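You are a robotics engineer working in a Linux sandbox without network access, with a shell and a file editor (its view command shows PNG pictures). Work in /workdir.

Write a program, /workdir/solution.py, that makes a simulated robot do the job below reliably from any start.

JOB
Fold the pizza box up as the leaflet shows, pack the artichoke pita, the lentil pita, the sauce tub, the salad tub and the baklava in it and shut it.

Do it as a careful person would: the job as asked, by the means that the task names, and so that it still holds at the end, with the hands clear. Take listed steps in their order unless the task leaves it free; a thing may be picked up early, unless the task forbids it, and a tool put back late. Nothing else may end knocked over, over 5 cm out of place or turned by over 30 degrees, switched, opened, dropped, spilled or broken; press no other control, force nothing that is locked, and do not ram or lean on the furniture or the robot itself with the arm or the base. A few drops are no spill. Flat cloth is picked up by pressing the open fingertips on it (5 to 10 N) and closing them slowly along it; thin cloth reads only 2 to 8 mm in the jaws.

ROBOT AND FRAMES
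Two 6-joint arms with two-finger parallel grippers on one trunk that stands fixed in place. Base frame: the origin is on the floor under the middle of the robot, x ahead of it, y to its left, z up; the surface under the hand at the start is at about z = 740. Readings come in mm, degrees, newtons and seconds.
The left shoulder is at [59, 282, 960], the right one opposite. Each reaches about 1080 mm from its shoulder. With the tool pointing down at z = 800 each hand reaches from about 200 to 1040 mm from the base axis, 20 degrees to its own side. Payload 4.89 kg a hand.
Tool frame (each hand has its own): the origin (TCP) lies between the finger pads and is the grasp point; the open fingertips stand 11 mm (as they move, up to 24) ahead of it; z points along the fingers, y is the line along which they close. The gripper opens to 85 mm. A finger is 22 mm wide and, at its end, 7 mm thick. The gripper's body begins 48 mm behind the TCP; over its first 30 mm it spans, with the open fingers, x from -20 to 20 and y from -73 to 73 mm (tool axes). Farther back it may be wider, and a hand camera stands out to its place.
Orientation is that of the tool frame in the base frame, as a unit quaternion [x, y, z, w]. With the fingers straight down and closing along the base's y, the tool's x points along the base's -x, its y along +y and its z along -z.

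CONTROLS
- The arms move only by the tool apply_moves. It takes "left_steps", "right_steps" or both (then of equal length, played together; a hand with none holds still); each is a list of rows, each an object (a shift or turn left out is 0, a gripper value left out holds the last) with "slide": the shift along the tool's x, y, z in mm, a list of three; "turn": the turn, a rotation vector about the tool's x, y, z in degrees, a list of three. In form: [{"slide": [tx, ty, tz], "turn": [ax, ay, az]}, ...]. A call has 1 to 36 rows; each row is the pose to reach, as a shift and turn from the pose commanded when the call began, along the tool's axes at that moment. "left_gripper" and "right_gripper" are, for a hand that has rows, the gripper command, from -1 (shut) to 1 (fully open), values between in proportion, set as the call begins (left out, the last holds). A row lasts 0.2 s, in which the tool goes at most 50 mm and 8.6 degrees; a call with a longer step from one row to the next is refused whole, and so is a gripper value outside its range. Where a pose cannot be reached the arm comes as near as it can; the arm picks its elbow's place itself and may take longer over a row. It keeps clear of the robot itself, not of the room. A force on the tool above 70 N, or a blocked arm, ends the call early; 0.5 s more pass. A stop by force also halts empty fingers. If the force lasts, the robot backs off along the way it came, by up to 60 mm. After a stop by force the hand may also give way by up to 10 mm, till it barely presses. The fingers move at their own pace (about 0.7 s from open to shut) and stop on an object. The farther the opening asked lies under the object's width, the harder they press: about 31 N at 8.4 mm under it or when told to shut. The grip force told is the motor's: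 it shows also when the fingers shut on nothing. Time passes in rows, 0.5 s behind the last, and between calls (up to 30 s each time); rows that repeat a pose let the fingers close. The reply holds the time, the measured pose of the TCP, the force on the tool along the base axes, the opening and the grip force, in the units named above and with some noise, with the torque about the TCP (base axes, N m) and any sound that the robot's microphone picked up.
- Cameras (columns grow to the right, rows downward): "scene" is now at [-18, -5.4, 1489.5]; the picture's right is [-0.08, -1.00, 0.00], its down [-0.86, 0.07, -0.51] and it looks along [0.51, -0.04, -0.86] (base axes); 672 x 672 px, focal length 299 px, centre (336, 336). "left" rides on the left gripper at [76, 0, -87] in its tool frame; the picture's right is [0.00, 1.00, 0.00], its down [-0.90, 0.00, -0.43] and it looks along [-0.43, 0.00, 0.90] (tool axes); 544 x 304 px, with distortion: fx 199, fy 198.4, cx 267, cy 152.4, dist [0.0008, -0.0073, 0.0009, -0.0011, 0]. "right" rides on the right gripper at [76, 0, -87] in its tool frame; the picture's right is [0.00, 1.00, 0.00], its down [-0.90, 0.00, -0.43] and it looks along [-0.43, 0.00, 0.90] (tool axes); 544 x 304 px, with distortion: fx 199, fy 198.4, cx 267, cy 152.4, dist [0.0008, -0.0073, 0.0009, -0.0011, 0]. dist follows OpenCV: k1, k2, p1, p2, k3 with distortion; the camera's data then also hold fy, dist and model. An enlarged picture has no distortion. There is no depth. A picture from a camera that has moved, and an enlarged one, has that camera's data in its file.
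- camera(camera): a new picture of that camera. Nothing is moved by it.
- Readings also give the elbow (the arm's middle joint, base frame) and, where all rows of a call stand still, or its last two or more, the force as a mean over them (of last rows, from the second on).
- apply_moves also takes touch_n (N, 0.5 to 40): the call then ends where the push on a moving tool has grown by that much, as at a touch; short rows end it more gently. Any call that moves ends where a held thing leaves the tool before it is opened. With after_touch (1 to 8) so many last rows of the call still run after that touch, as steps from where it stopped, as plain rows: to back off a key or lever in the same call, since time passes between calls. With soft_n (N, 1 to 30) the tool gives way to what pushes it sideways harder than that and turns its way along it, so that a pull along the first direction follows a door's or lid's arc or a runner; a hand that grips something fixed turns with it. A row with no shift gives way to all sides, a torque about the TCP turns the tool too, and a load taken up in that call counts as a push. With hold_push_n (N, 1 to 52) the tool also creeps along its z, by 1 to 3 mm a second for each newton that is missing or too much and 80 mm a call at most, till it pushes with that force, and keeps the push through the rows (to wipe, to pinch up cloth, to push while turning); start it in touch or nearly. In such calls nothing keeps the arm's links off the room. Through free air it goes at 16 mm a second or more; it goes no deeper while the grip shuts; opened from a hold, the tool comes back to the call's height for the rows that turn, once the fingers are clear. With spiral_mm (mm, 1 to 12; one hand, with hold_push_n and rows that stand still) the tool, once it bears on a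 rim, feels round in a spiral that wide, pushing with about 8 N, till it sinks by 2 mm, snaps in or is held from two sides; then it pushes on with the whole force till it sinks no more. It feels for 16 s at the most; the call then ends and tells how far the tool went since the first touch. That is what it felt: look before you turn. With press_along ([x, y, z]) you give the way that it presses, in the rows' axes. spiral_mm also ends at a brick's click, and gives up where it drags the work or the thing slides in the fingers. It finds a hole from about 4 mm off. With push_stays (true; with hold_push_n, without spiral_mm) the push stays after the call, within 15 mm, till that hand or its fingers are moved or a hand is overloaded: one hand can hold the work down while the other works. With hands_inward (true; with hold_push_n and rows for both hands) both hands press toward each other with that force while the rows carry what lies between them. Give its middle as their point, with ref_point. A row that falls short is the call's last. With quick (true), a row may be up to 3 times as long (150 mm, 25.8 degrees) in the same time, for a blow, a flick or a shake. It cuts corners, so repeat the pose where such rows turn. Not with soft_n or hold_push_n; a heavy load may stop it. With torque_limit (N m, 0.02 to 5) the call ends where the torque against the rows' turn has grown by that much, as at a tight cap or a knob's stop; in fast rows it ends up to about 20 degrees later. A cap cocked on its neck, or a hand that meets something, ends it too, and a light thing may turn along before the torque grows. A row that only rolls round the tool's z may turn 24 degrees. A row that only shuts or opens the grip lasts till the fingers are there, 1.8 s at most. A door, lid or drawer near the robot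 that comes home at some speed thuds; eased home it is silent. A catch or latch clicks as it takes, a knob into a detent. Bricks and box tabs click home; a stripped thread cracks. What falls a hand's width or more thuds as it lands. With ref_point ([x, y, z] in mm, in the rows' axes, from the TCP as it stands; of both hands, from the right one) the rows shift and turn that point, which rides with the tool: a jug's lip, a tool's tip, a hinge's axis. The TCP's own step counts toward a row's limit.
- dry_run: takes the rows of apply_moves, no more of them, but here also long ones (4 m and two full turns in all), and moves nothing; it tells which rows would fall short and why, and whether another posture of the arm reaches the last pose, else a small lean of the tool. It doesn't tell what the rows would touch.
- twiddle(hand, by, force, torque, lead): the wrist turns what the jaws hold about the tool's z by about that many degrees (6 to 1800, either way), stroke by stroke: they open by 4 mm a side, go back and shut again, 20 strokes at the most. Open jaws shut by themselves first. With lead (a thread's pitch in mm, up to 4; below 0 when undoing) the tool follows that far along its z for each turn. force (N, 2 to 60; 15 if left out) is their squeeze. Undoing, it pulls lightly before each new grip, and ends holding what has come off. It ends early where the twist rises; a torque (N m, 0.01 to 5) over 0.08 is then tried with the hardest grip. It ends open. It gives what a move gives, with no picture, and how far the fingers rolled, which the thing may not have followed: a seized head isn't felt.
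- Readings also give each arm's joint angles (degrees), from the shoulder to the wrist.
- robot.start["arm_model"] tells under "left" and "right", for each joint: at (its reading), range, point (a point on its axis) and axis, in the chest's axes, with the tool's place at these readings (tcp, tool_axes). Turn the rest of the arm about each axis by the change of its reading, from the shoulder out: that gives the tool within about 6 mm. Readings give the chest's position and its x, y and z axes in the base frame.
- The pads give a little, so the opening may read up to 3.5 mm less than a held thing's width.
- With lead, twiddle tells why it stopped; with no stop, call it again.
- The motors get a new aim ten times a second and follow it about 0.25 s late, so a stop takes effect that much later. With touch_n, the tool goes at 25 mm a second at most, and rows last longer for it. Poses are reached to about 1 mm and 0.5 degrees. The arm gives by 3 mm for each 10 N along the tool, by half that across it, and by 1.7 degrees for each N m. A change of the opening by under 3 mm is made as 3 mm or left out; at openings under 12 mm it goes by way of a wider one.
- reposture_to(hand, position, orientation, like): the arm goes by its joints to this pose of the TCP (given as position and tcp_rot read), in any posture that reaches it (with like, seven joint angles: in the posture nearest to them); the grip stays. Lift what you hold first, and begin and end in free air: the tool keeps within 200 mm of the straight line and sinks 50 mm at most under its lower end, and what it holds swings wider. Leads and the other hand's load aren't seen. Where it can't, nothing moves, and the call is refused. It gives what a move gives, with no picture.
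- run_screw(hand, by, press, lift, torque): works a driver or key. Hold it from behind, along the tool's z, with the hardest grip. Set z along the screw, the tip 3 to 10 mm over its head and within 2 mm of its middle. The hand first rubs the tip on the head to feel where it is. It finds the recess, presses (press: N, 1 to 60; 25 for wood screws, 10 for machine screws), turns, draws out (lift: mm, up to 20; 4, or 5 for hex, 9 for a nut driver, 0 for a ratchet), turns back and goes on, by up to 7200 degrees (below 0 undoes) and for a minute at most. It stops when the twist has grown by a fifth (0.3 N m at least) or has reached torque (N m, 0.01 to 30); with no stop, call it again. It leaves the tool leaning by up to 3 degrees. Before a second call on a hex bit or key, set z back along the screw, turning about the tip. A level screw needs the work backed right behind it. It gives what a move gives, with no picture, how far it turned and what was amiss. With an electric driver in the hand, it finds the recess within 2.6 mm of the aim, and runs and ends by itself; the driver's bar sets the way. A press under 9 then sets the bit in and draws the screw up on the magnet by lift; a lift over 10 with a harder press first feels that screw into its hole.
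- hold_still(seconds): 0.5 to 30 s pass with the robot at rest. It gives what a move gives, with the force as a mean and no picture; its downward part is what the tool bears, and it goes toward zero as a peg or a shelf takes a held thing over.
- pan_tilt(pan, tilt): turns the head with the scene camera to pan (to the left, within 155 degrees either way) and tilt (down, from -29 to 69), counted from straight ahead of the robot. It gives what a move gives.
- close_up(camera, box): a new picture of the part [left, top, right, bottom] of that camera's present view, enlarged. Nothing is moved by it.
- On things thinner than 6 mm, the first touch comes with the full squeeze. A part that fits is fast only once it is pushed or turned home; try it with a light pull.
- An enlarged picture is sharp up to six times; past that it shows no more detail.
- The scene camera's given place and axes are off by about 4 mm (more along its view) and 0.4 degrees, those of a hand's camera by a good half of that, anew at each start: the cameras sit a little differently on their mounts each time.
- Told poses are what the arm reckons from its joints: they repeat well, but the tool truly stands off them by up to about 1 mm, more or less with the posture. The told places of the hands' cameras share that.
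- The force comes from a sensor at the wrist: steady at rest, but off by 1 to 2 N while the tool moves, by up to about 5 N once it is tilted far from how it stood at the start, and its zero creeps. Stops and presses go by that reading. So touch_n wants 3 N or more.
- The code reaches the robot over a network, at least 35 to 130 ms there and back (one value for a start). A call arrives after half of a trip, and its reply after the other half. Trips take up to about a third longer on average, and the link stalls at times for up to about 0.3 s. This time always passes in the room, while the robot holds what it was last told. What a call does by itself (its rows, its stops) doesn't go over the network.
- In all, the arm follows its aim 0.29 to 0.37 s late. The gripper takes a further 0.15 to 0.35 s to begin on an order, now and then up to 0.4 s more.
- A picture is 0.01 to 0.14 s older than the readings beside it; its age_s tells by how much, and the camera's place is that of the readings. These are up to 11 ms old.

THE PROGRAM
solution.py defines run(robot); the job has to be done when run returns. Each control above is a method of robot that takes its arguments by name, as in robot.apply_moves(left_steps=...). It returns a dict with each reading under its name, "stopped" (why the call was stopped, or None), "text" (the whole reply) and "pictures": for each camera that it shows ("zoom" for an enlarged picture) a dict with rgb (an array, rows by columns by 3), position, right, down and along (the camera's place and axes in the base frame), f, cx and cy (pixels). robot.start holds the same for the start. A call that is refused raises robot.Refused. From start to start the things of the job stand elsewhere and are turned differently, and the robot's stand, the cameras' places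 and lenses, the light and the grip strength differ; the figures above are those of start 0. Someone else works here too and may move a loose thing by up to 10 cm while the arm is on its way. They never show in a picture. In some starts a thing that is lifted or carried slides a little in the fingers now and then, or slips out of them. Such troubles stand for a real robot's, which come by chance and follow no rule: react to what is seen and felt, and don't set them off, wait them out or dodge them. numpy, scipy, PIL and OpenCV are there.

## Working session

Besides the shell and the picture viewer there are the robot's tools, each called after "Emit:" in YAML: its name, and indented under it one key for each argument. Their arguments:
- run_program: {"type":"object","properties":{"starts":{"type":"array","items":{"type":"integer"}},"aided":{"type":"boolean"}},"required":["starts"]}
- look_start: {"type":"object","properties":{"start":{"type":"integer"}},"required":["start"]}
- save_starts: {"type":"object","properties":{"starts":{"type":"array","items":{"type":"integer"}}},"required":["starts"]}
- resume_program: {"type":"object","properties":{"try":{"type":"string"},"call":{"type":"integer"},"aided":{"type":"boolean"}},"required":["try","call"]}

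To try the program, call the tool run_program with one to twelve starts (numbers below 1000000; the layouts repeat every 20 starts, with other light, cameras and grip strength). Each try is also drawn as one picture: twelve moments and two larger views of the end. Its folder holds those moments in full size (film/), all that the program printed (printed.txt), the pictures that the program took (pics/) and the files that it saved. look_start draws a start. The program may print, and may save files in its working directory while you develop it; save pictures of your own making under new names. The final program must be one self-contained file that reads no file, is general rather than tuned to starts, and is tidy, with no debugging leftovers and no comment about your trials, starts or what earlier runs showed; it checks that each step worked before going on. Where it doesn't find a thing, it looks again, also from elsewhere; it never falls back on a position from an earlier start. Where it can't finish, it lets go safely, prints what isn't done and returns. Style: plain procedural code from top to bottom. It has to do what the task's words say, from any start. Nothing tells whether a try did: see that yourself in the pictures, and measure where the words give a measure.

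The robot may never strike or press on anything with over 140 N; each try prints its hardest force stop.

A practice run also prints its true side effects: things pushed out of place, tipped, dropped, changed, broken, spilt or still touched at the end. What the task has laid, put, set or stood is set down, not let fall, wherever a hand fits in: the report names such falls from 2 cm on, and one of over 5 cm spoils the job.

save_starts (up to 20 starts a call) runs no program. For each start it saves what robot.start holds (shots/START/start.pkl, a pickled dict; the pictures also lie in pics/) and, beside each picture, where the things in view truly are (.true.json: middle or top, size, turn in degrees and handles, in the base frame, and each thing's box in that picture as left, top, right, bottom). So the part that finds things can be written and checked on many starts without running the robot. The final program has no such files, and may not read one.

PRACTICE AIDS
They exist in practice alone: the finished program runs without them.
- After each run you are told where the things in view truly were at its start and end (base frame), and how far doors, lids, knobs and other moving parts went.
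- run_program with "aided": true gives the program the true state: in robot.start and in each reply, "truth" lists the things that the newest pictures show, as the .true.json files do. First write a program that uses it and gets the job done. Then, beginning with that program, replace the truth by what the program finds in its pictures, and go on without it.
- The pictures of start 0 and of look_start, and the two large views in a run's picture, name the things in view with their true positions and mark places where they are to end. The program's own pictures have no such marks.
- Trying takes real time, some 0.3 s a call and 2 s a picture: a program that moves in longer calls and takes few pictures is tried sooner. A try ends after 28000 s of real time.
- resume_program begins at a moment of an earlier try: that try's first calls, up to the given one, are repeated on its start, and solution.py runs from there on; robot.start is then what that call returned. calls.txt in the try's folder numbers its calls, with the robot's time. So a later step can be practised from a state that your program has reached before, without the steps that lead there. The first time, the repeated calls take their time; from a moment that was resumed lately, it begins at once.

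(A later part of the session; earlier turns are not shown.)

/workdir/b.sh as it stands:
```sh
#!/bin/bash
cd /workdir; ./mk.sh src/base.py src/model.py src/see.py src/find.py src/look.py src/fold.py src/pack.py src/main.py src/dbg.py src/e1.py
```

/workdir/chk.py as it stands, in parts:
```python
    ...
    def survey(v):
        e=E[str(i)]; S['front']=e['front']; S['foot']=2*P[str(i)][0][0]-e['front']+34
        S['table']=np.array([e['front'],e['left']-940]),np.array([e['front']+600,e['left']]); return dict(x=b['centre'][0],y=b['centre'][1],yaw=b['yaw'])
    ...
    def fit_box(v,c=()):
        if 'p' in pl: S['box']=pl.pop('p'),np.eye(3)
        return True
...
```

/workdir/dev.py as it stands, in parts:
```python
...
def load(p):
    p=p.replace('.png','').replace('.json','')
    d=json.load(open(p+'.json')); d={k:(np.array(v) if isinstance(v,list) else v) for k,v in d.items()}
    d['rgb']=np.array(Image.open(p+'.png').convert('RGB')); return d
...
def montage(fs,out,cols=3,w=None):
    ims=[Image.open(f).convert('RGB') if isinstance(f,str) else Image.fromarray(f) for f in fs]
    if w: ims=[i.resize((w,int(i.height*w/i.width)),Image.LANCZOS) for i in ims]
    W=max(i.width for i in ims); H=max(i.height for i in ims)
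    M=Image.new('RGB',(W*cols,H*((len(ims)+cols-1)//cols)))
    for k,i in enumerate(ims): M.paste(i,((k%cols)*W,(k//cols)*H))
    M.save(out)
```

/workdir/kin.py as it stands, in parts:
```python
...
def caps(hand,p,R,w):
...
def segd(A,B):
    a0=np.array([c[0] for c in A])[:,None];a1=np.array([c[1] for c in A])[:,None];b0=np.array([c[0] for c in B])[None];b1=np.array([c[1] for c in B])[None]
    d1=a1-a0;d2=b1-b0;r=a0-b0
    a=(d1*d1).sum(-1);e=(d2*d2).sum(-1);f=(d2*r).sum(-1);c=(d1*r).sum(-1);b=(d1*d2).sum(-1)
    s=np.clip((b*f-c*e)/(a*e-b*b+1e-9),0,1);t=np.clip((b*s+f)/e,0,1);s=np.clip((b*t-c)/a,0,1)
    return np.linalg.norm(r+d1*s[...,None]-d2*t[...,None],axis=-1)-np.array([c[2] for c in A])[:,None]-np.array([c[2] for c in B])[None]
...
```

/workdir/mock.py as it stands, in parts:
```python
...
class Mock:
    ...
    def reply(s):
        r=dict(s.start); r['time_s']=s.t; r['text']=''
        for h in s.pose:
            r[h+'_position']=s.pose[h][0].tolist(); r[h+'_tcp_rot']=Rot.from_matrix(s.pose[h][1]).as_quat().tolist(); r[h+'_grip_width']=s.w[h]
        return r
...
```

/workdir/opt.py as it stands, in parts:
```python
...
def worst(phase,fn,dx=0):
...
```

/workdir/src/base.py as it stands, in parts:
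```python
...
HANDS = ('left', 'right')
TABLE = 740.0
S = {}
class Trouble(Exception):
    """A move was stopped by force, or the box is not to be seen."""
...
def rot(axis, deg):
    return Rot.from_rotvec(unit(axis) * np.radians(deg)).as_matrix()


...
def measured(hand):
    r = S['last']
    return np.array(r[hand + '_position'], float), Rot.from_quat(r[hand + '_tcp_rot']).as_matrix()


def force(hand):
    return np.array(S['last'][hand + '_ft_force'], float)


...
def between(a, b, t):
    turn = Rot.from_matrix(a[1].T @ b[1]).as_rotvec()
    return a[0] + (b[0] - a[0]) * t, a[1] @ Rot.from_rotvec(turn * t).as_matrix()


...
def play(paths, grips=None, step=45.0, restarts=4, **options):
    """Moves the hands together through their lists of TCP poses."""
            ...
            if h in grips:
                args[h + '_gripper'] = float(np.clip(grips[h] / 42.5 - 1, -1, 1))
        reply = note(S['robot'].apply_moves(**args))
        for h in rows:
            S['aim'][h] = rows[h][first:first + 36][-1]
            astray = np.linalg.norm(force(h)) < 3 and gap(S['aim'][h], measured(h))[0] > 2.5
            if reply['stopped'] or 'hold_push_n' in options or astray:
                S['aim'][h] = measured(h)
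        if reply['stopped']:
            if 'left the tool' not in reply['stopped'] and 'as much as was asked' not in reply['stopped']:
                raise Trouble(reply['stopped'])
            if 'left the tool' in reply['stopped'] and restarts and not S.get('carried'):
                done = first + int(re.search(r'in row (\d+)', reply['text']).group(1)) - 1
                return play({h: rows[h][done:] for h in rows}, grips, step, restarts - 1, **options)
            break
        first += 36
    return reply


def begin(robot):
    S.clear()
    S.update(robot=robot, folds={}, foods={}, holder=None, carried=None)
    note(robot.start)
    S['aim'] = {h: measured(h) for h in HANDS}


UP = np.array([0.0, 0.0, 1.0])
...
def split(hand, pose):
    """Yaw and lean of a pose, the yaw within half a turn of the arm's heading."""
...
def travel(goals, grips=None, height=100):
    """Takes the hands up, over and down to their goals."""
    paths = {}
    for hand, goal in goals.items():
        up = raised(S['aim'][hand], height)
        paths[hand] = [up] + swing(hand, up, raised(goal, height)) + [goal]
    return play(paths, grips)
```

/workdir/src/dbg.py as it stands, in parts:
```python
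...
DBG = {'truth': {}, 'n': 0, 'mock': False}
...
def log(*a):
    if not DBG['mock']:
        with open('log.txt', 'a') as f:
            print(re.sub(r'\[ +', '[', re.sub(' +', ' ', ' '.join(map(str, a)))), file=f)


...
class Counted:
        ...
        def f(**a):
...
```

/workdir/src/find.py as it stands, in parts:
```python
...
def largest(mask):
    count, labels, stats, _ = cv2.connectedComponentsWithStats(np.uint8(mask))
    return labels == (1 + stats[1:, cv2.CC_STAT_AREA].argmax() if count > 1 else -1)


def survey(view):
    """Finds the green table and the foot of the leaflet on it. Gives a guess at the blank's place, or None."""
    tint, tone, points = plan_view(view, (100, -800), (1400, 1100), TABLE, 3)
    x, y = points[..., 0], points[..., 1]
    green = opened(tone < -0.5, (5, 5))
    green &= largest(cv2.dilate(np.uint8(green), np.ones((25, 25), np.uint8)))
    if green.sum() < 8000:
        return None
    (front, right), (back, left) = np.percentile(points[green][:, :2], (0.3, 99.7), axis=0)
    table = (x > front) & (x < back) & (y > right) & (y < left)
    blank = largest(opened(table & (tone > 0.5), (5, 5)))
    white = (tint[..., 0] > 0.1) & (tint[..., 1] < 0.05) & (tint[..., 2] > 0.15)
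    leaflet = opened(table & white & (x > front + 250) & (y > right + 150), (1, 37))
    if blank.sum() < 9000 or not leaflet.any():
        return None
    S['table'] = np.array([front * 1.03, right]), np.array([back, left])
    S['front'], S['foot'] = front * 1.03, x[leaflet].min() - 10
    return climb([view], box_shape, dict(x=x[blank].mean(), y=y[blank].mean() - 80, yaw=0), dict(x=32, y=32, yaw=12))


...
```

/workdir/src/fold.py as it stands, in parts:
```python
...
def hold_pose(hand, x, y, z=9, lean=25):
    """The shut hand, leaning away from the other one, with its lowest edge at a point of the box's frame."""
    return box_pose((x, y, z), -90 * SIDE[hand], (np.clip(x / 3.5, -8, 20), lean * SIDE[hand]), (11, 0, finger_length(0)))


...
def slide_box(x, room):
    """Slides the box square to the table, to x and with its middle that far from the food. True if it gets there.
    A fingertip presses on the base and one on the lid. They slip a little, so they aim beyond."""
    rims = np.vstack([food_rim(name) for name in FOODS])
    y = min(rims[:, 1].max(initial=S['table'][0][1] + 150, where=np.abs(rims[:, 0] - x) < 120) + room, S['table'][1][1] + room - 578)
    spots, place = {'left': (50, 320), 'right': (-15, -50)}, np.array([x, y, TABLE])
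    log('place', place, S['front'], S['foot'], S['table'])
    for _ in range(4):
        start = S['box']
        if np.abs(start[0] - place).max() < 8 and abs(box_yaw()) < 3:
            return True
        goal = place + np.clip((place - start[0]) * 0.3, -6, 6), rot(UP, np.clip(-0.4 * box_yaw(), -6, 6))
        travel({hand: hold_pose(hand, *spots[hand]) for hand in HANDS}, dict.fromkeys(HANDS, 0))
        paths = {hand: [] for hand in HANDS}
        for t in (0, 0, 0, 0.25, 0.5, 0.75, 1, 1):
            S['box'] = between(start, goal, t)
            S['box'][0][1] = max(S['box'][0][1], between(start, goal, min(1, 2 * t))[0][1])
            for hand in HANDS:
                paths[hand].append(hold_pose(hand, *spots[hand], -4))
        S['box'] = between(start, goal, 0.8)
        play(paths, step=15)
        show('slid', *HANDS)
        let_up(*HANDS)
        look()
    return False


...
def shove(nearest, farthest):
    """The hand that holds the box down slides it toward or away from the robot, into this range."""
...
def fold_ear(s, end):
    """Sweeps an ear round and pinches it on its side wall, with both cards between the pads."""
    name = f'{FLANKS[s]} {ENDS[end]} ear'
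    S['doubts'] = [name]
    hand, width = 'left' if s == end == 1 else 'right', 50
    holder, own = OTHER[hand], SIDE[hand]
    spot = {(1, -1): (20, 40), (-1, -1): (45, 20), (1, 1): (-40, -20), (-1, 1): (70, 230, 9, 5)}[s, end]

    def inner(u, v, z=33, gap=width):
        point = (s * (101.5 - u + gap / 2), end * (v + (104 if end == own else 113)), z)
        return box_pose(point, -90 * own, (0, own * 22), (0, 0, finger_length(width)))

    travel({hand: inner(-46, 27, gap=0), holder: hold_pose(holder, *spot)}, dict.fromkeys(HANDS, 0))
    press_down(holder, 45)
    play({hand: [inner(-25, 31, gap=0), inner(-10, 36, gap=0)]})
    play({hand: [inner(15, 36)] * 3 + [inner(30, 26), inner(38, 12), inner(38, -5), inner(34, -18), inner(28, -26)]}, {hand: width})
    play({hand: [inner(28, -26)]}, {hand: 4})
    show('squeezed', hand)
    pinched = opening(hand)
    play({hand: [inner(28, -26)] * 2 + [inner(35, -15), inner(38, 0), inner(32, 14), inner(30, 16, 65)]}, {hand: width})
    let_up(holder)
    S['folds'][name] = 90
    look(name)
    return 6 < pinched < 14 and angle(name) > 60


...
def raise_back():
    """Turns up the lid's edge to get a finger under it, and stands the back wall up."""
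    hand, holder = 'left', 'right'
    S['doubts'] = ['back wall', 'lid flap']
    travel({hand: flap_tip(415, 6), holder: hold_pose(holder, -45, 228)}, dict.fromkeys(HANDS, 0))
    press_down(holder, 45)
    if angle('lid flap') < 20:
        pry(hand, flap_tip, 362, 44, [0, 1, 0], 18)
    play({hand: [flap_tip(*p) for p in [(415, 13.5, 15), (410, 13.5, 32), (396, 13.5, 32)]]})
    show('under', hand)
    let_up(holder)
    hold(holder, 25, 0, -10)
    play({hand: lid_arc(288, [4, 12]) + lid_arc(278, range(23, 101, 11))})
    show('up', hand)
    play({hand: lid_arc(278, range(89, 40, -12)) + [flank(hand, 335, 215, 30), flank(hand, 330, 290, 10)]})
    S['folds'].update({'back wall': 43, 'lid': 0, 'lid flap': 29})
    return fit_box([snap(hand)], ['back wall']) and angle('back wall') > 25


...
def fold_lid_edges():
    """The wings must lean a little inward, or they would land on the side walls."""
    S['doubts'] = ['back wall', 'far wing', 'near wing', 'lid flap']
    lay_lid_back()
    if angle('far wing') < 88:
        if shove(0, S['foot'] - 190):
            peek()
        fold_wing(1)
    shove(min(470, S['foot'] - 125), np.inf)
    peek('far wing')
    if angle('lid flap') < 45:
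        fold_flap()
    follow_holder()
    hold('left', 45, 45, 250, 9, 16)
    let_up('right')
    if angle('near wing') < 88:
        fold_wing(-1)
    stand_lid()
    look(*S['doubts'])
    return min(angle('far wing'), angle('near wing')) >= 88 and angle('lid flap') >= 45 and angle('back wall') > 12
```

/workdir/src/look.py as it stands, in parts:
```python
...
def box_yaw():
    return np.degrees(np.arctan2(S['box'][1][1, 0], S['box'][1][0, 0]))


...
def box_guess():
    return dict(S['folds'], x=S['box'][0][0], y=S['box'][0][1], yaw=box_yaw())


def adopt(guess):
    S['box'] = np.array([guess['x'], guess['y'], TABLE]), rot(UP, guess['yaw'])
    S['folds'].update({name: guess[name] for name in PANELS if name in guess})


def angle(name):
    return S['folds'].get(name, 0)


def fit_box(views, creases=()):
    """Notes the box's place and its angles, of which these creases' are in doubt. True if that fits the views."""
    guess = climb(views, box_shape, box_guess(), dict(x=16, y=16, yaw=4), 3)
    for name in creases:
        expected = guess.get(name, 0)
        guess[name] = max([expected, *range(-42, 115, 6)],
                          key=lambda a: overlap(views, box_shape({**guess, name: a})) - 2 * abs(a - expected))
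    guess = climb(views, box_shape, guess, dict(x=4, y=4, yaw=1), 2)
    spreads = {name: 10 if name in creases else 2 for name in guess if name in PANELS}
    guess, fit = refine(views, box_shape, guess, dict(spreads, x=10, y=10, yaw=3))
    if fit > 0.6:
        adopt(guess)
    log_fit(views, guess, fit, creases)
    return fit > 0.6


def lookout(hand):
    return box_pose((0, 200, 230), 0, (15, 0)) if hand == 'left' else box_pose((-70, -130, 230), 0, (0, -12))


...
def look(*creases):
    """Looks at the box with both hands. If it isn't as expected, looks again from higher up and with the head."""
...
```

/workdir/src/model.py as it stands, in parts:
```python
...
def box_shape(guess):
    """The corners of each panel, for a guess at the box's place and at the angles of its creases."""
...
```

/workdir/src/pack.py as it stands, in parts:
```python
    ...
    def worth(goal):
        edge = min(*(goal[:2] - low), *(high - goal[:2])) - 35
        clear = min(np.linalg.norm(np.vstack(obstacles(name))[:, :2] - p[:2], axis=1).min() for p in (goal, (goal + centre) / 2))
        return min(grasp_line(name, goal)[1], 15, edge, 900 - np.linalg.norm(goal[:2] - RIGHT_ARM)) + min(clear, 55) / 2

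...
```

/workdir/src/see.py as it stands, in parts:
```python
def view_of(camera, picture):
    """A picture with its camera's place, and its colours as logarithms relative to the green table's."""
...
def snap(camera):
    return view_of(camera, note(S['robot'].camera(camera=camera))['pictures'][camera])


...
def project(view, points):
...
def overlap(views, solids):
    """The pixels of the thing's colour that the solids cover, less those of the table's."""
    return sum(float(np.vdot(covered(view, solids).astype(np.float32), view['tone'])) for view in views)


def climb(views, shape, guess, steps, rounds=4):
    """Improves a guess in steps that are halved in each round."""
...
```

View /workdir/pics/m.png

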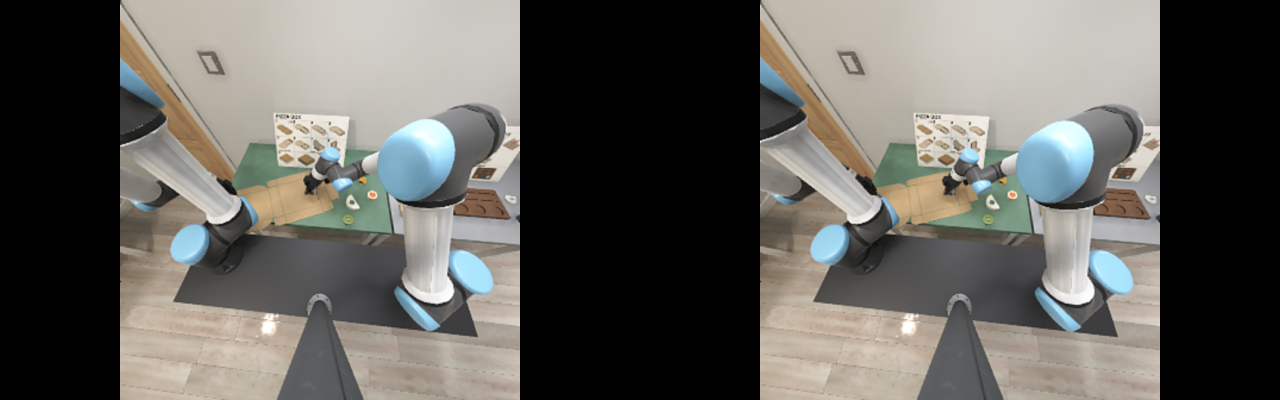

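```bash
cd /workdir; cp src/e1.py src/e_full.py; cat > src/e1.py <<'EOF'


def run(robot):
    begin(Counted(robot))
    st, first = pickle.load(open('/workdir/runs/041_start46/state_7.pkl', 'rb'))
    last = S['last']
    S.update(st)
    S['last'].update(last)
    spots, place = {'left': (50, 320), 'right': (-15, -50)}, np.array([423, 189.4, TABLE])
    start = S['box']
    goal = place + np.clip((place - start[0]) * 0.3, -6, 6), rot(UP, np.clip(-0.4 * box_yaw(), -6, 6))
    travel({hand: hold_pose(hand, *spots[hand]) for hand in HANDS}, dict.fromkeys(HANDS, 0))
    for t in (0, 0.03, 0.06, 0.09, 0.12, 0.15, 0.18, 0.21, 0.24, 0.3, 0.36, 0.42):
        S['box'] = between(start, goal, t)
        try:
            play({hand: [hold_pose(hand, *spots[hand], -4)] * 2 for hand in HANDS}, step=15)
        except Trouble as e:
            log(e)
        log(t, hold_pose('left', *spots['left'], -4)[0], measured('left')[0], force('left'), S['last']['left_wrist_torque'], S['last']['left_joint angles'], force('right'))
    snap('left'); snap('scene')
EOF
./b.sh
```

```text
(no output)
```

Emit:
resume_program:
  try: "041_start46"
  call: 7
  aided: true

```text
start 46: the program ran to its end; ended at 26 s after 15 calls; force stops 0; side effects: lunch box is still touched; lunch box lid is still touched; picture: runs/042_start46/film.png
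truly, at the start (base frame, mm): pizza box middle [433.0, 172.0, 741.0], turned 24.0 degrees; artichoke pita middle [396.0, -131.0, 753.0], turned 29.0 degrees; pizza box inside top [433.0, 173.0, 743.0], turned 24.0 degrees; lentil pita middle [560.0, -93.0, 753.0], turned 3.0 degrees; sauce tub middle [455.0, -248.0, 754.0], turned 166.0 degrees; salad tub middle [294.0, -111.0, 754.0], turned -82.0 degrees; baklava middle [566.0, -201.0, 752.0], turned 34.0 degrees; box leaflet middle [737.0, 129.0, 873.0], turned -89.0 degrees; pizza box right front ear middle [604.0, 102.0, 741.0], turned to -0.0 degrees (shut 90.0, open 0.0); pizza box right side middle [550.0, 224.0, 741.0], turned to 0.0 degrees (shut 90.0, open 0.0); pizza box front wall middle [488.0, 50.0, 741.0], turned to -0.0 degrees (shut 90.0, open 0.0); pizza box wall top middle [500.0, 22.0, 741.0], turned to -0.0 degrees (shut 90.0, open 0.0); pizza box inner wall middle [512.0, -4.0, 741.0], turned to 0.0 degrees (shut 90.0, open 0.0); slotted comb middle [564.0, -515.0, 764.0], turned -90.0 degrees; pizza box right back ear middle [496.0, 345.0, 741.0], turned to 0.0 degrees (shut 90.0, open 0.0); slotted comb middle [516.0, -515.0, 764.0], turned -90.0 degrees
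truly, at the end (base frame, mm): pizza box middle [434.0, 182.0, 741.0], turned 14.0 degrees; artichoke pita middle [396.0, -131.0, 753.0], turned 29.0 degrees; pizza box inside top [434.0, 184.0, 743.0], turned 14.0 degrees; sauce tub middle [455.0, -248.0, 754.0], turned 166.0 degrees; salad tub middle [294.0, -111.0, 754.0], turned -82.0 degrees; pizza box right lid wing middle [486.0, 467.0, 742.0], turned to 0.2 degrees (shut 90.0, open 0.0); pizza box lid middle [372.0, 436.0, 741.0], turned to -0.0 degrees (shut 90.0, open 0.0); pizza box front wall middle [466.0, 53.0, 742.0], turned to 0.0 degrees (shut 90.0, open 0.0); pizza box lid flap middle [343.0, 556.0, 742.0], turned to 0.2 degrees (shut 90.0, open 0.0); pizza box wall top middle [473.0, 23.0, 742.0], turned to -0.0 degrees (shut 90.0, open 0.0); pizza box left side middle [310.0, 151.0, 742.0], turned to 0.1 degrees (shut 90.0, open 0.0); pizza box left front ear middle [342.0, 23.0, 742.0], turned to 0.0 degrees (shut 90.0, open 0.0); pizza box inner wall middle [480.0, -5.0, 742.0], turned to -0.0 degrees (shut 90.0, open 0.0); pizza box right side middle [559.0, 213.0, 742.0], turned to 0.1 degrees (shut 90.0, open 0.0); pizza box right front ear middle [590.0, 84.0, 742.0], turned to 0.0 degrees (shut 90.0, open 0.0); pizza box back wall middle [403.0, 311.0, 741.0], turned to -0.0 degrees (shut 90.0, open 0.0)
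truly, parts that move: pizza box right front ear turns from 90 (shut) to 0 (open) degrees: -0 at the start, -0 to -0 on the way, 0 at the end; pizza box right side turns from 90 (shut) to 0 (open) degrees: 0 at the start, 0 to 0.1 on the way, 0.1 at the end; pizza box front wall turns from 90 (shut) to 0 (open) degrees: -0 at the start, -0 to -0 on the way, 0 at the end; pizza box wall top turns from 90 (shut) to 0 (open) degrees: -0 at the start, -0 to -0 on the way, -0 at the end; pizza box inner wall turns from 90 (shut) to 0 (open) degrees: 0 at the start, 0 to 0 on the way, -0 at the end; pizza box right back ear turns from 90 (shut) to 0 (open) degrees: 0 at the start, 0 to 0 on the way, 0 at the end; pizza box lid turns from 90 (shut) to 0 (open) degrees: 0 at the start, 0 to 0 on the way, -0 at the end; pizza box right lid wing turns from 90 (shut) to 0 (open) degrees: 0 at the start, 0 to 0.2 on the way, 0.2 at the end
```

```bash
cd /workdir; cat runs/042_start46/log.txt
```

```text
0 [353.7 486.5 761.3] [353.4 485.9 768.1] [0.5 -3.2 24.8] [-0.22, 0.29, -0.12] [-53.2, 10.2, 0.0, 145.1, 130.0, 75.3, -122.2] [-3.2 -2.3 16.5]
0.03 [358.3 488.4 761.3] [355.1 487. 767.8] [-8.5 -5.8 26.7] [-0.33, 0.53, -0.1] [-52.6, 11.0, 0.0, 143.9, 128.7, 75.7, -122.4] [0.3 -1.1 13.7]
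0.06 [362.9 490.3 761.3] [360.2 489. 767.9] [-9.2 -4.1 25.5] [-0.25, 0.54, -0.12] [-51.7, 11.7, 0.0, 142.9, 128.5, 76.0, -122.4] [2.2 0.7 14.8]
0.09 [367.5 492. 761.3] [364.5 491.2 767.8] [-9.1 -3.3 25.3] [-0.22, 0.53, -0.12] [-51.0, 12.2, 0.0, 142.0, 128.2, 76.1, -122.7] [2.3 -0.1 14.1]
0.12 [372.1 493.7 761.3] [369.2 492.8 768. ] [-9.2 -3.2 25.2] [-0.29, 0.53, -0.09] [-50.3, 12.9, 0.0, 140.9, 127.7, 76.3, -122.9] [3.4 -2.2 15.3]
0.15 [376.8 495.3 761.3] [373.8 494.6 768.1] [-8.4 -3. 24.3] [-0.26, 0.56, -0.1] [-49.7, 13.5, 0.0, 140.0, 127.4, 76.4, -122.8] [3.1 -1.5 15.2]
0.18 [381.4 496.8 761.3] [378.6 496.4 767.8] [-9.5 -3.5 24.6] [-0.24, 0.57, -0.13] [-49.1, 14.1, 0.0, 139.0, 126.9, 76.4, -123.4] [2.5 -2.5 15.5]
0.21 [386.1 498.3 761.3] [382.9 497.7 767.8] [-10.7 -1.7 25.2] [-0.19, 0.55, -0.07] [-48.3, 14.7, 0.0, 138.0, 126.5, 76.7, -123.4] [3.7 -2. 15.1]
0.24 [390.8 499.6 761.3] [387.8 499.3 767.8] [-9.8 -1.4 24.2] [-0.18, 0.56, -0.13] [-47.8, 15.2, 0.0, 137.1, 126.2, 76.7, -123.6] [4.4 -3.8 15. ]
0.3 [400.2 502.1 761.3] [397.7 502.4 767.9] [-10.4 0.6 23.9] [-0.1, 0.55, -0.15] [-46.6, 16.4, 0.0, 135.1, 125.4, 77.0, -124.5] [4.2 -3.5 14.6]
0.36 [409.6 504.2 761.3] [406.8 504.4 767.8] [-10. 0.2 23.4] [-0.18, 0.59, -0.12] [-45.3, 17.6, 0.0, 133.1, 124.2, 77.3, -124.7] [5.6 -2.2 14.8]
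0.42 [419. 506. 761.3] [416.2 506.2 767.9] [-9.6 0.1 23.8] [-0.02, 0.57, -0.14] [-44.0, 18.6, 0.0, 131.2, 123.4, 77.7, -125.2] [3.1 -3.5 15. ]
```

```bash
cd /workdir; ls runs/041_start27/pics | tr '\n' ' '; echo; python3 -c "
import dev,glob
fs=['runs/041_start27/pics/193_left.png',sorted(glob.glob('runs/041_start29/pics/*left.png'))[-4],sorted(glob.glob('runs/041_start57/pics/*scene.png'))[0]]
print(fs)
dev.montage(fs,'pics/m.png',3,w=480)
"
```

```text
000_left.json 000_left.png 000_right.json 000_right.png 000_scene.json 000_scene.png 001_scene.json 001_scene.png 003_left.json 003_left.png 004_right.json 004_right.png 007_left.json 007_left.png 008_right.json 008_right.png 016_left.json 016_left.png 017_right.json 017_right.png 036_left.json 036_left.png 037_right.json 037_right.png 053_left.json 053_left.png 054_right.json 054_right.png 068_left.json 068_left.png 069_right.json 069_right.png 082_left.json 082_left.png 083_right.json 083_right.png 132_left.json 132_left.png 133_right.json 133_right.png 140_left.json 140_left.png 141_right.json 141_right.png 153_left.json 153_left.png 154_right.json 154_right.png 165_left.json 165_left.png 166_right.json 166_right.png 177_left.json 177_left.png 178_right.json 178_right.png 193_left.json 193_left.png 203_left.json 203_left.png 213_left.json 213_left.png 223_left.json 223_left.png 
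['runs/041_start27/pics/193_left.png', 'runs/041_start29/pics/171_left.png', 'runs/041_start57/pics/000_scene.png']
```

View /workdir/pics/m.png

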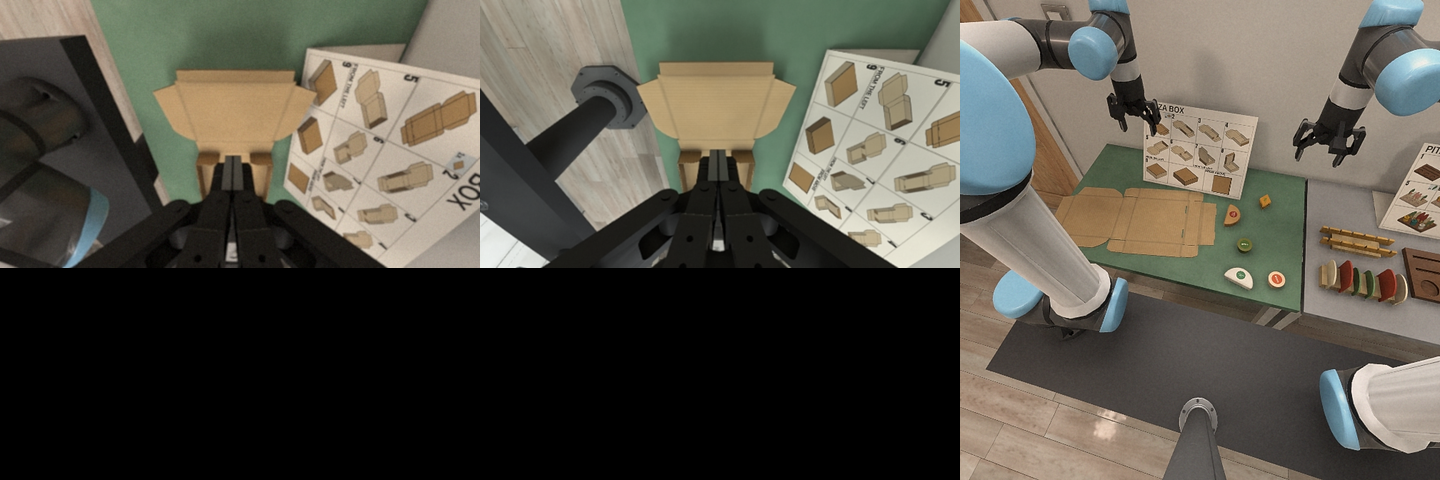

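```bash
cd /workdir; cat > fv.py <<'EOF'
"""fv.py run fitno -> pics/m.png with the fit drawn; refit(run,n) for offline tests"""
import sys, json, glob, os, numpy as np, cv2, dev, time
src=''.join(open('/workdir/src/%s.py'%f).read() for f in ('base','model','see','find','look'))
exec(src)
np.set_printoptions(precision=1,suppress=True,linewidth=200)
TN={'right side':'far side','left side':'near side','right back ear':'far back ear','left back ear':'near back ear','right front ear':'far front ear','left front ear':'near front ear','right lid wing':'far wing','left lid wing':'near wing'}
def log(*a): pass
def log_fit(views,guess,fit,creases): S['res']=guess,fit
def food_error(n): return ''
def pics_of(run):
    t=sorted(int(os.path.basename(f)[6:-5]) for f in glob.glob('/workdir/runs/%s/truth_*.json'%run))
    p=sorted(f for f in glob.glob('/workdir/runs/%s/pics/*.png'%run) if not os.path.basename(f).startswith('000'))
    return dict(zip(t,p[-len(t):] if len(p)>len(t) else p))
def load_fit(run,n):
    F=json.load(open('/workdir/runs/%s/fit_%d.json'%(run,n))); P=pics_of(run)
    S['mounts']={(c,k):v for c,k,v in F['mounts']}
    ks=[k for k in P if k<=n][-len(F['cams']):]
    pics=[dev.load(P[k]) for k in ks]
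    views=[view_of(P[k].split('_')[-1][:-4],p) for k,p in zip(ks,pics)]
    t=F['truth']; true={TN.get(k[10:],k[10:]):v['now'] for k,v in t.items() if k.startswith('pizza box ') and 'now' in v}
    if 'pizza box' in t: true.update(x=t['pizza box']['centre'][0],y=t['pizza box']['centre'][1],yaw=t['pizza box']['yaw'])
    return F,pics,views,true
def draw(v,solids,rgb,scale=2):
    im=cv2.resize(rgb,None,fx=scale,fy=scale,interpolation=cv2.INTER_CUBIC)
    for s in solids: cv2.polylines(im,[cv2.convexHull(np.int32(((project(v,s)+.5)*scale-.5)*16))],True,(255,0,0),1,cv2.LINE_AA,4)
    return im
if __name__=='__main__':
    ims=[]
    for a in sys.argv[1:]:
        run,n=a.split(':'); F,pics,views,true=load_fit(run,int(n))
        ims+=[draw(v,box_shape(F['guess']),p['rgb']) for v,p in zip(views,pics)]
    dev.montage(ims,'/workdir/pics/m.png',2,w=800)
EOF
python3 fv.py 041_start27:135
```

```text
(no output)
```

View /workdir/pics/m.png

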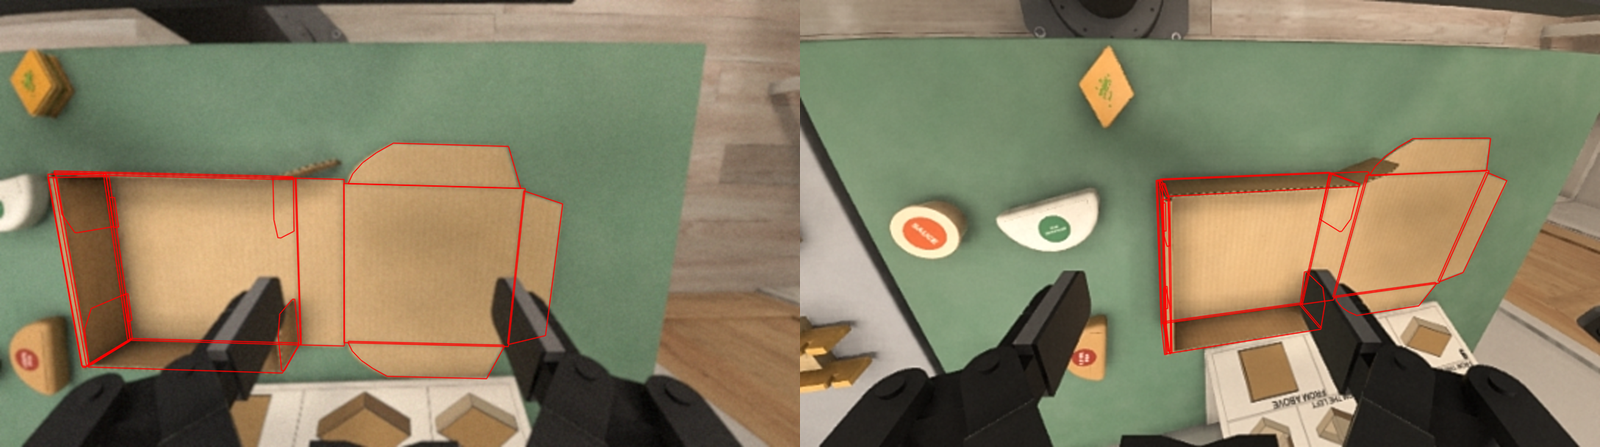

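```bash
cd /workdir; cat mock.py; sed -n 60,90p kin.py; cat places.json; echo; cat edges.json; grep -h "out of reach" runs/0{38,39,40,41}*/log.txt | cut -c1-200
```

```text
"""Kinematic stand-in for the robot: reports reach and clearance problems of a program."""
import numpy as np, json, pickle, kin
from scipy.spatial.transform import Rotation as Rot
def things(i):
    th={}
    for c in ['scene','left','right']:
        for t in json.load(open(f'/workdir/shots/{i}/pics/000_{c}.true.json'))['things']: th[t['name']]=t
    if 'box leaflet' not in th:
        th['box leaflet']={'name':'box leaflet','centre':{9:[1036,330,873],14:[770,150,873],18:[820,190,873]}[i],'yaw':-90}
    return th
class Mock:
    class Refused(Exception): pass
    def __init__(s,i,margin=25):
        s.start=pickle.load(open(f'/workdir/shots/{i}/start.pkl','rb')); s.th=things(i)
        s.start['truth']=list(s.th.values()); s.t=0; s.n=0; s.margin=margin; s.tag=''; s.worst={}
        s.pose={h:(np.array(s.start[h+'_position']),Rot.from_quat(s.start[h+'_tcp_rot']).as_matrix()) for h in('left','right')}
        s.w={'left':85,'right':85}
    def reply(s):
        r=dict(s.start); r['time_s']=s.t; r['text']=''
        for h in s.pose:
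            r[h+'_position']=s.pose[h][0].tolist(); r[h+'_tcp_rot']=Rot.from_matrix(s.pose[h][1]).as_quat().tolist(); r[h+'_grip_width']=s.w[h]
        return r
    def apply_moves(s,left_steps=None,right_steps=None,left_gripper=None,right_gripper=None,**o):
        rows={h:r for h,r in(('left',left_steps),('right',right_steps)) if r}; p0=dict(s.pose); s.n+=1
        for h,g in(('left',left_gripper),('right',right_gripper)):
            if g is not None: s.w[h]=(g+1)*42.5
        n=len(list(rows.values())[0]); assert n<=36
        for k in range(n):
            for h in rows:
                r=rows[h][k]; s.pose[h]=(p0[h][0]+p0[h][1]@r['slide'],p0[h][1]@Rot.from_rotvec(r['turn'],degrees=True).as_matrix())
            for key,(d,what) in kin.check(s.pose,s.w,s.th['box leaflet']).items():
                if d<s.worst.get((s.tag,key),(s.margin,))[0]: s.worst[(s.tag,key)]=(d,what,s.n)
        s.t+=0.2*n+0.75
        return s.reply()
    def hold_still(s,seconds): s.t+=seconds; return s.reply()
    def camera(s,**k): return s.reply()
    close_up=camera
    def report(s):
        return '; '.join('%s %s %.0f %s #%d'%(*k,*v) for k,v in s.worst.items())
    best=(1e9,'')
    for n,(p,q,r) in C.items():
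        P=p+np.linspace(0,1,9)[:,None]*(q-p)-f
        Q=np.clip(P@ey,-210,210)[:,None]*ey+np.clip(P@up,0,Ln)[:,None]*up
        best=min(best,(np.linalg.norm(P-Q,axis=1).min()-r,n))
    return best
def check(poses,widths,lf=None):
    out={};C={}
    for h in poses:
        k,C[h]=caps(h,*poses[h],widths[h])
        if k is None or k['bad']: out[h+' ik']=(-1,'none' if k is None else k['bad']); continue
        tool={n:c for n,c in C[h].items() if n not in('fore','elbow','upper','sh','base','w1')}
        out[h+' self']=closest(tool,{n:C[h][n] for n in('upper','sh','base')})
        out[h+' fore']=closest({n:c for n,c in tool.items() if n not in('w2',)},{'fore':C[h]['fore']})
        out[h+' table']=min((min(p[2],q[2])-r-740,n) for n,(p,q,r) in C[h].items() if not n.startswith(('pad','base','fol')))
        if lf: out[h+' leaflet']=leaflet_clear(C[h],lf)
    if len(C)==2: out['arms']=closest(C['left'],C['right'])
    return out
if __name__=='__main__':
    for h,p,q in (('left',[587.2,277,790.1],[.707,.707,0,0]),('right',[416.7,126.7,789.7],[.708,-.706,0,0])):
        k=ik(h,np.array(p),Rot.from_quat(q).as_matrix()); print({a:np.round(k[a],1) for a in('q1','q4','q6','q7','el2')})
{"0": [[420.25, 199.55556865650317], [424.5, 92.55556865650318]], "1": [[425.25, 237.23168048893797], [434.5, 130.23168048893797]], "2": [[421.75, 232.9216785693264], [427.5, 123.8818921052007]], "3": [[521.75, 343.0288465123732], [520.0, 236.02884651237324]], "4": [[375.25, 207.06945083906314], [384.5, 101.81392621233698]], "5": [[428.75, 231.6522006027656], [441.5, 124.65220060276559]], "6": [[424.25, 191.52986659290747], [432.5, 84.52986659290747]], "7": [[375.75, 280.7229582399839], [385.5, 168.97193328060558]], "8": [[425.25, 216.76222392113363], [434.5, 109.76222392113363]], "9": [[723.75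, 179.32049535629238], [715.0, 72.32049535629238]], "10": [[430.25, 289.7980051474408], [444.5, 182.79800514744082]], "11": [[474.25, 217.4417137629217], [482.5, 105.58494925684622]], "12": [[370.75, 152.45942459224946], [375.5, 45.45942459224946]], "13": [[477.75, 66.90797937129443], [489.5, -40.09202062870557]], "14": [[475.5, 165.57101594617208], [485.0, 58.57101594617208]], "15": [[523.25, 245.4665364865839], [520.0, 138.4665364865839]], "16": [[469.25, 292.4152617816578], [472.5, 177.74139040828652]], "17": [[428.25, 313.7741923378037], [440.5, 206.80156614696676]], "18": [[475.5, 256.4911574957773], [485.0, 149.02792630655128]], "19": [[421.25, 209.49218743654868], [426.5, 102.49218743654868]]}
{"0": {"front": 250, "left": 658.0, "yaw": 0.0}, "1": {"front": 250, "left": 652.0, "yaw": 0.0}, "2": {"front": 250, "left": 638.3052978515625, "yaw": -0.23578643798828125}, "3": {"front": 350, "left": 743.0791625976562, "yaw": -0.3350677490234375}, "4": {"front": 200, "left": 597.9999084472656, "yaw": 0.0}, "5": {"front": 250, "left": 625.9999084472656, "yaw": 0.0}, "6": {"front": 250, "left": 599.9999084472656, "yaw": 0.0}, "7": {"front": 200, "left": 696.8830718994141, "yaw": -0.32646942138671875}, "8": {"front": 250, "left": 645.9999084472656, "yaw": 0.0}, "9": {"front": 550, "left": 635.5163879394531, "yaw": -0.5280609130859375}, "10": {"front": 250, "left": 705.4168853759766, "yaw": -0.6560287475585938}, "11": {"front": 300, "left": 632.7493286132812, "yaw": 0.434050589799881}, "12": {"front": 200, "left": 594.0, "yaw": 0.0}, "13": {"front": 300, "left": 548.4816589355469, "yaw": -0.14324188232421875}, "14": {"front": 300, "left": 593.0859985351562, "yaw": 0.21620947122573853}, "15": {"front": 350, "left": 644.3626098632812, "yaw": -0.13140869140625}, "16": {"front": 300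, "left": 692.0, "yaw": 0.0}, "17": {"front": 250, "left": 688.4565887451172, "yaw": -0.1600494384765625}, "18": {"front": 300, "left": 644.9508666992188, "yaw": 0.18909430503845215}, "19": {"front": 250, "left": 648.0, "yaw": 0.0}}  #232 right hand out of reach, approached as far as the arm can: row 3 (row 3: joint 3 at its end (1 is at the shoulder); short by 23.0 mm and 0.0 degrees)
  #229 left hand out of reach, approached as far as the arm can: row 6 (row 6: the arm would meet the robot's body; short by 26.0 mm and 2.0 degrees) | hardest press of base, trunk or arm so far: 57 N
  #203 right hand out of reach, approached as far as the arm can: row 4 (row 4: joint 3 at its end (1 is at the shoulder); short by 5.0 mm and 0.0 degrees)
  #205 right hand out of reach, approached as far as the arm can: row 2 (row 2: joint 3 at its end (1 is at the shoulder); short by 16.0 mm and 1.0 degrees)
 #125 right hand out of reach, approached as far as the arm can: row 13 (row 13: the arm would meet the other arm; short by 9.0 mm and 3.0 degrees)
```

```bash
cd /workdir; cp src/e_full.py src/e1.py; ./b.sh; cat > t1.py <<'EOF'
import mock, kin, solution as sol, numpy as np
S=sol.S
for X in (383,400,415):
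    m=mock.Mock(7); sol.DBG['mock']=True; sol.begin(m); sol.adopt(dict(x=X,y=165,yaw=-0.5))
    sol.travel({h:sol.lookout(h) for h in sol.HANDS})
    out=[]
    real=kin.check
    def chk(p,w,lf):
        r=real(p,w,lf); C={h:kin.caps(h,*p[h],w[h])[1] for h in p}
        D=kin.segd(list(C['left'].values()),list(C['right'].values())); o=np.argsort(D,axis=None)[:3]
        out.append(' '.join('%s/%s:%.0f'%(list(C['left'])[k//D.shape[1]],list(C['right'])[k%D.shape[1]],D.flat[k]) for k in o)); return r
    kin.check=chk
    def stop(*a): raise StopIteration
    pd=sol.press_down; sol.press_down=stop
    try: sol.fold_ear(-1,1)
    except StopIteration: pass
    kin.check=real; sol.press_down=pd
    print(X,len(out)); 
    for k in range(9,len(out)): print('  ',k+1,out[k])
EOF
python3 t1.py
```

```text
383 15
   10 sh/link1:47 upper/link1:64 sh/palm:72
   11 sh/link1:35 upper/link1:51 sh/body:61
   12 sh/link1:28 upper/link1:43 sh/body:48
   13 sh/link1:26 sh/body:38 upper/link1:39
   14 sh/link1:39 sh/body:40 upper/body:49
   15 sh/body:42 upper/w2:49 upper/body:50
400 15
   10 sh/link1:64 upper/link1:80 sh/palm:89
   11 sh/link1:52 upper/link1:68 sh/body:78
   12 sh/link1:45 upper/link1:59 sh/body:65
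   13 sh/link1:42 upper/link1:55 sh/body:56
   14 sh/link1:54 sh/body:58 upper/w2:61
   15 sh/body:60 upper/w2:61 upper/body:62
415 15
   10 sh/link1:79 upper/link1:94 sh/palm:104
   11 sh/link1:68 upper/link1:82 sh/body:93
   12 sh/link1:60 upper/link1:74 sh/body:81
   13 sh/link1:56 upper/link1:69 upper/w2:72
   14 sh/link1:67 upper/w2:71 upper/body:72
   15 upper/w2:71 upper/body:71 sh/body:75
```

```bash
cd /workdir; sed -n '124,132p;136,141p' runs/041_start27/calls.txt | tr '\n' ';'; echo; grep -h "^squeezed" runs/040_start27/log.txt | cut -c1-200; grep -A3 -h "ear" runs/040_start27/log.txt | grep -v squeezed | head -20 | cut -c1-200
```

```text
124 260.2 s camera;125 264.7 s apply_moves;126 266.4 s apply_moves;127 267.7 s apply_moves;128 270.8 s apply_moves;129 272.4 s apply_moves;130 274.9 s apply_moves;131 275.8 s apply_moves;132 276.7 s apply_moves;136 286.2 s apply_moves;137 288.0 s apply_moves;138 290.0 s apply_moves;139 293.3 s apply_moves;140 295.0 s apply_moves;141 297.8 s apply_moves;
squeezed t90 r[ 98.2 -85.4  53. ] F[ 0.3 -1.4  0.5] w8/10  lbe=-36 ls=84 rbe=-38 rfe=172 rs=89 box 396,282,741 y-1 t0
squeezed t105 r[-99.2 -85.2  52. ] F[-1.7  0.5  0.3] w8/19  lfe=172 ls=91 rbe=-37 rfe=90 rs=82 box 397,283,741 y-1 t0
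squeezed t220 l[100.1  86.   53.8] F[ 3.  -0.4  2.6] w8/10  fw=90 iw=98 lfe=90 ls=89 rbe=172 rfe=90 rs=91 wt=81 box 385,171,741 y0 t0
squeezed t236 r[-98.7  78.6  52.4] F[-1.2 -1.9 -0.4] w8/19  lbe=172 lfe=90 ls=89 rbe=91 box 385,171,742 y0 t0
== near from call 23
edge 10.0 t60 r[-140.6  -10.5   27.7] F[-15.7   1.1   3.9] w34/9  rbe=-38 rfe=-38 rs=85 box 400,281,741 y0 t0
edge 11.2 t61 r[-140.2  -10.4   27.7] F[-17.8   0.3   4.5] w34/9  rbe=-38 rfe=-38 rs=85 box 400,281,741 y0 t0
pried [ 0.7 -0.4  0.6] t63 r[-113.8  -10.5   73.3] F[-13.1  -1.7  13. ] w33/7  ls=60 rbe=-38 rfe=-38 rs=85 box 400,281,741 y0 t0
--
== ear1 from call 35
== ear2 from call 42
look lbe=-36 lfe=91 ls=82 rfe=90 box 397,283,742 y-1 t0
== front from call 52
--
  #88 heard: click, click
open t186 r[   1.4 -102.6   94.9] F[0.1 0.5 0.2] w30/0  heard: click, click fw=90 iw=98 lbe=-36 lfe=90 ls=89 rfe=90 rs=89 wt=81 box 398,285,741 y-1 t0
look fw=90 iw=98 lbe=-36 lfe=90 ls=89 rbe=-37 wt=81 box 398,285,741 y-1 t0
== carry from call 92
slid t202 l[ 36.2 202.8  28.5] F[ 1.9  7.  17.8] w0/16 r[ -29.2 -170.9   28.5] F[ 0.   5.5 15.1] w0/16  fw=90 iw=98 lfe=90 ls=89 rfe=90 wt=81 box 384,172,741 y0 t0
--
== ear3 from call 98
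== ear4 from call 105
look fw=90 iw=98 lbe=91 lfe=90 ls=89 rbe=91 wt=81 box 385,171,742 y0 t0
== back from call 115
```

```bash
cd /workdir; python3 - <<'EOF'
import re
def sub(f,a,b):
    s=open(f).read(); assert s.count(a)==1,(f,a,s.count(a)); open(f,'w').write(s.replace(a,b))
sub('src/look.py','''    guess = climb(views, box_shape, box_guess(), dict(x=16, y=16, yaw=4), 3)
    for name in creases:
        expected = guess.get(name, 0)
        guess[name] = max([expected, *range(-42, 115, 6)],
                          key=lambda a: overlap(views, box_shape({**guess, name: a})) - 2 * abs(a - expected))
    guess = climb(views, box_shape, guess, dict(x=4, y=4, yaw=1), 2)
''','''    def worth(guess):
        surprise = sum(min(50, 2 * abs(guess.get(name, 0) - angle(name))) for name in set(creases))
        return overlap(views, box_shape(guess)) - surprise - 3 * np.hypot(*S['box'][0][:2] - [guess['x'], guess['y']])

    def unfolded(guess):
        for name in creases:
            guess = max(({**guess, name: a} for a in (angle(name), *range(-42, 115, 6))), key=worth)
        return climb(views, box_shape, guess, dict(x=4, y=4, yaw=1), 2)

    guess = max(unfolded(box_guess()), unfolded(climb(views, box_shape, box_guess(), dict(x=16, y=16, yaw=4), 3)), key=worth)
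''')
sub('src/find.py','''    green &= largest(cv2.dilate(np.uint8(green), np.ones((25, 25), np.uint8)))
    if green.sum() < 8000:
        return None
    (front, right), (back, left) = np.percentile(points[green][:, :2], (0.3, 99.7), axis=0)
''','''    joined = green & largest(cv2.dilate(np.uint8(green), np.ones((25, 25), np.uint8)))
    if joined.sum() < 8000:
        return None
    (front, right), (back, _) = np.percentile(points[joined][:, :2], (0.3, 99.7), axis=0)
    left = np.percentile(y[green & (x > front) & (x < back)], 99.7)
''')
sub('src/fold.py','''    y = min(rims[:, 1].max(initial=S['table'][0][1] + 150, where=np.abs(rims[:, 0] - x) < 120) + room, S['table'][1][1] + room - 578)
''','''    y = rims[:, 1].max(initial=S['table'][0][1] + 150, where=np.abs(rims[:, 0] - x) < 120) + room
''')
sub('src/fold.py','play(paths, step=15)','play(paths, step=6)')
sub('src/fold.py','''inner(30, 16, 65)]}, {hand: width})
''','''inner(30, 16, 65)]}, {hand: width})
    if hand == 'left':
        shove(405, np.inf)
''')
sub('src/fold.py',"S['folds'].update({'back wall': 43, 'lid': 0, 'lid flap': 29})","S['folds'].update({'back wall': 24, 'lid': 0, 'lid flap': 29})")
sub('src/fold.py',"and angle('back wall') > 25","and angle('back wall') > 12")
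sub('src/base.py','''        if reply['stopped']:
            if 'left the tool' not in reply['stopped'] and 'as much as was asked' not in reply['stopped']:
                raise Trouble(reply['stopped'])
            if 'left the tool' in reply['stopped'] and restarts and not S.get('carried'):
                done = first + int(re.search(r'in row (\\d+)', reply['text']).group(1)) - 1
                return play({h: rows[h][done:] for h in rows}, grips, step, restarts - 1, **options)
            break
        first += 36
''','''        stopped, short = reply['stopped'] or '', re.search(r'out of reach.*?row (\\d+).*?short by (\\d+)', reply['text'])
        if stopped and 'left the tool' not in stopped and 'as much as was asked' not in stopped:
            raise Trouble(stopped)
        if short:
            done = first + int(short.group(1))
            if int(short.group(2)) > 25 and (done == total or not restarts):
                raise Trouble('a pose is out of reach')
        elif 'left the tool' in stopped and not S['carried']:
            done = first + int(re.search(r'in row (\\d+)', reply['text']).group(1)) - 1
        else:
            done = total
        if done < total and restarts:
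            return play({h: rows[h][done:] for h in rows}, grips, step, restarts - 1, **options)
        if stopped:
            break
        first += 36
''')
sub('mock.py',"if d<s.worst.get((s.tag,key),(s.margin,))[0]","if d<s.worst.get((s.tag,key),(38 if key=='arms' else s.margin,))[0]")
EOF
cat > t_fit.py <<'EOF'
import fv, sys, glob, os, time, numpy as np
from fv import S
for run in sorted(os.path.basename(d) for p in sys.argv[1:] for d in glob.glob('/workdir/runs/'+p)):
    for n in sorted(int(f.split('_')[-1][:-5]) for f in glob.glob('/workdir/runs/%s/fit_*.json'%run))[1:]:
        F,pics,views,true=fv.load_fit(run,n); S['folds']={}; fv.adopt(F['before'])
        t=time.time(); fv.fit_box(views,F['creases']); g,q=S['res']
        e=[g[k]-true.get(k,g[k]) for k in('x','y','yaw')]; a={k:(round(g[k]),round(true[k])) for k in F['creases'] if k in true and abs(g[k]-true[k])>2.5}
        if q<0.9 or np.abs(e).max()>1.5 or a: print(run,n,'q%.2f'%q,np.array(e),a,'%.1fs'%(time.time()-t))
EOF
./b.sh; python3 t_fit.py '041*'; python3 chk.py
python3 - <<'EOF'
import fv,dev,json,numpy as np
from fv import S
E=json.load(open('/workdir/edges.json'))
for i in range(20):
    S.clear(); g=fv.survey(fv.view_of('scene',dev.load('/workdir/shots/%d/pics/000_scene.png'%i)))
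    print(i,int(S['table'][1][1]-E[str(i)]['left']),end='; ')
EOF
```

```text
041_start27 159 q0.94 [ 0.1 -0.3  0. ] {'back wall': (21, 82)} 0.1s
041_start27 168 q0.92 [ 1.   0.5 -0.1] {'back wall': (22, 85)} 0.1s
041_start27 177 q0.90 [ 0.5 -0.1  0.2] {'back wall': (23, 86)} 0.1s
041_start27 186 q0.93 [ 0.5 -0.2  0.2] {'back wall': (24, 86)} 0.1s
041_start29 52 q0.98 [-0.6 -0.4 -0.1] {'far front ear': (95, 91)} 0.1s
041_start29 126 q1.00 [ 0.1 -0.7  0.1] {'near back ear': (88, 91)} 0.1s
041_start29 139 q0.97 [-1.2 -1.8 -0.1] {'back wall': (20, 86)} 0.1s
041_start29 148 q0.98 [-1.8 -1.4 -0.3] {'back wall': (21, 88)} 0.1s
041_start29 157 q0.99 [-0.8 -2.6 -0.4] {'back wall': (24, 89)} 0.1s
041_start29 166 q0.98 [-1.1 -2.2 -0.6] {'back wall': (24, 89)} 0.1s
041_start57 50 q0.98 [-0.7  0.   0.6] {'far front ear': (94, 90)} 0.1s
041_start57 61 q0.99 [-0.3  0.5  0.5] {'near front ear': (95, 91)} 0.1s
041_start57 71 q1.00 [-0.4  0.6  0.5] {'wall top': (-3, 0)} 0.2s
041_start57 76 q1.00 [-0.6  0.3  0.5] {'wall top': (-4, 0)} 0.2s
t 436 place diffs [(4, [-9.0, -2.0]), (5, [10.0, 10.0]), (7, [-8.0, -11.0]), (9, [-9.0, -9.0]), (15, [-9.0, -9.0]), (16, [15.0, 14.0]), (18, [-7.0, -10.0])]
packing the artichoke pita right leaflet | 0:21 | link1 #145
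folding up the far side left leaflet | 14:3 8:20 2:20 6:20 19:21 7:22 9:22 | link1 #10
folding the wings and the flap of the lid left leaflet | 14:6 7:11 2:15 8:17 12:17 4:20 19:22 | link1 #113
packing the lentil pita right leaflet | 3:21 | link1 #146
folding in the far front ear right leaflet | 12:11 4:20 14:21 | link-1 #27
folding in the far back ear left leaflet | 14:18 | link1 #79
0 -3; 1 -3; 2 -4; 3 -1; 4 -2; 5 -3; 6 -1; 7 -2; 8 -2; 9 1; 10 -5; 11 -1; 12 -2; 13 -1; 14 -1; 15 -4; 16 -4; 17 -3; 18 -1; 19 -5; 
```

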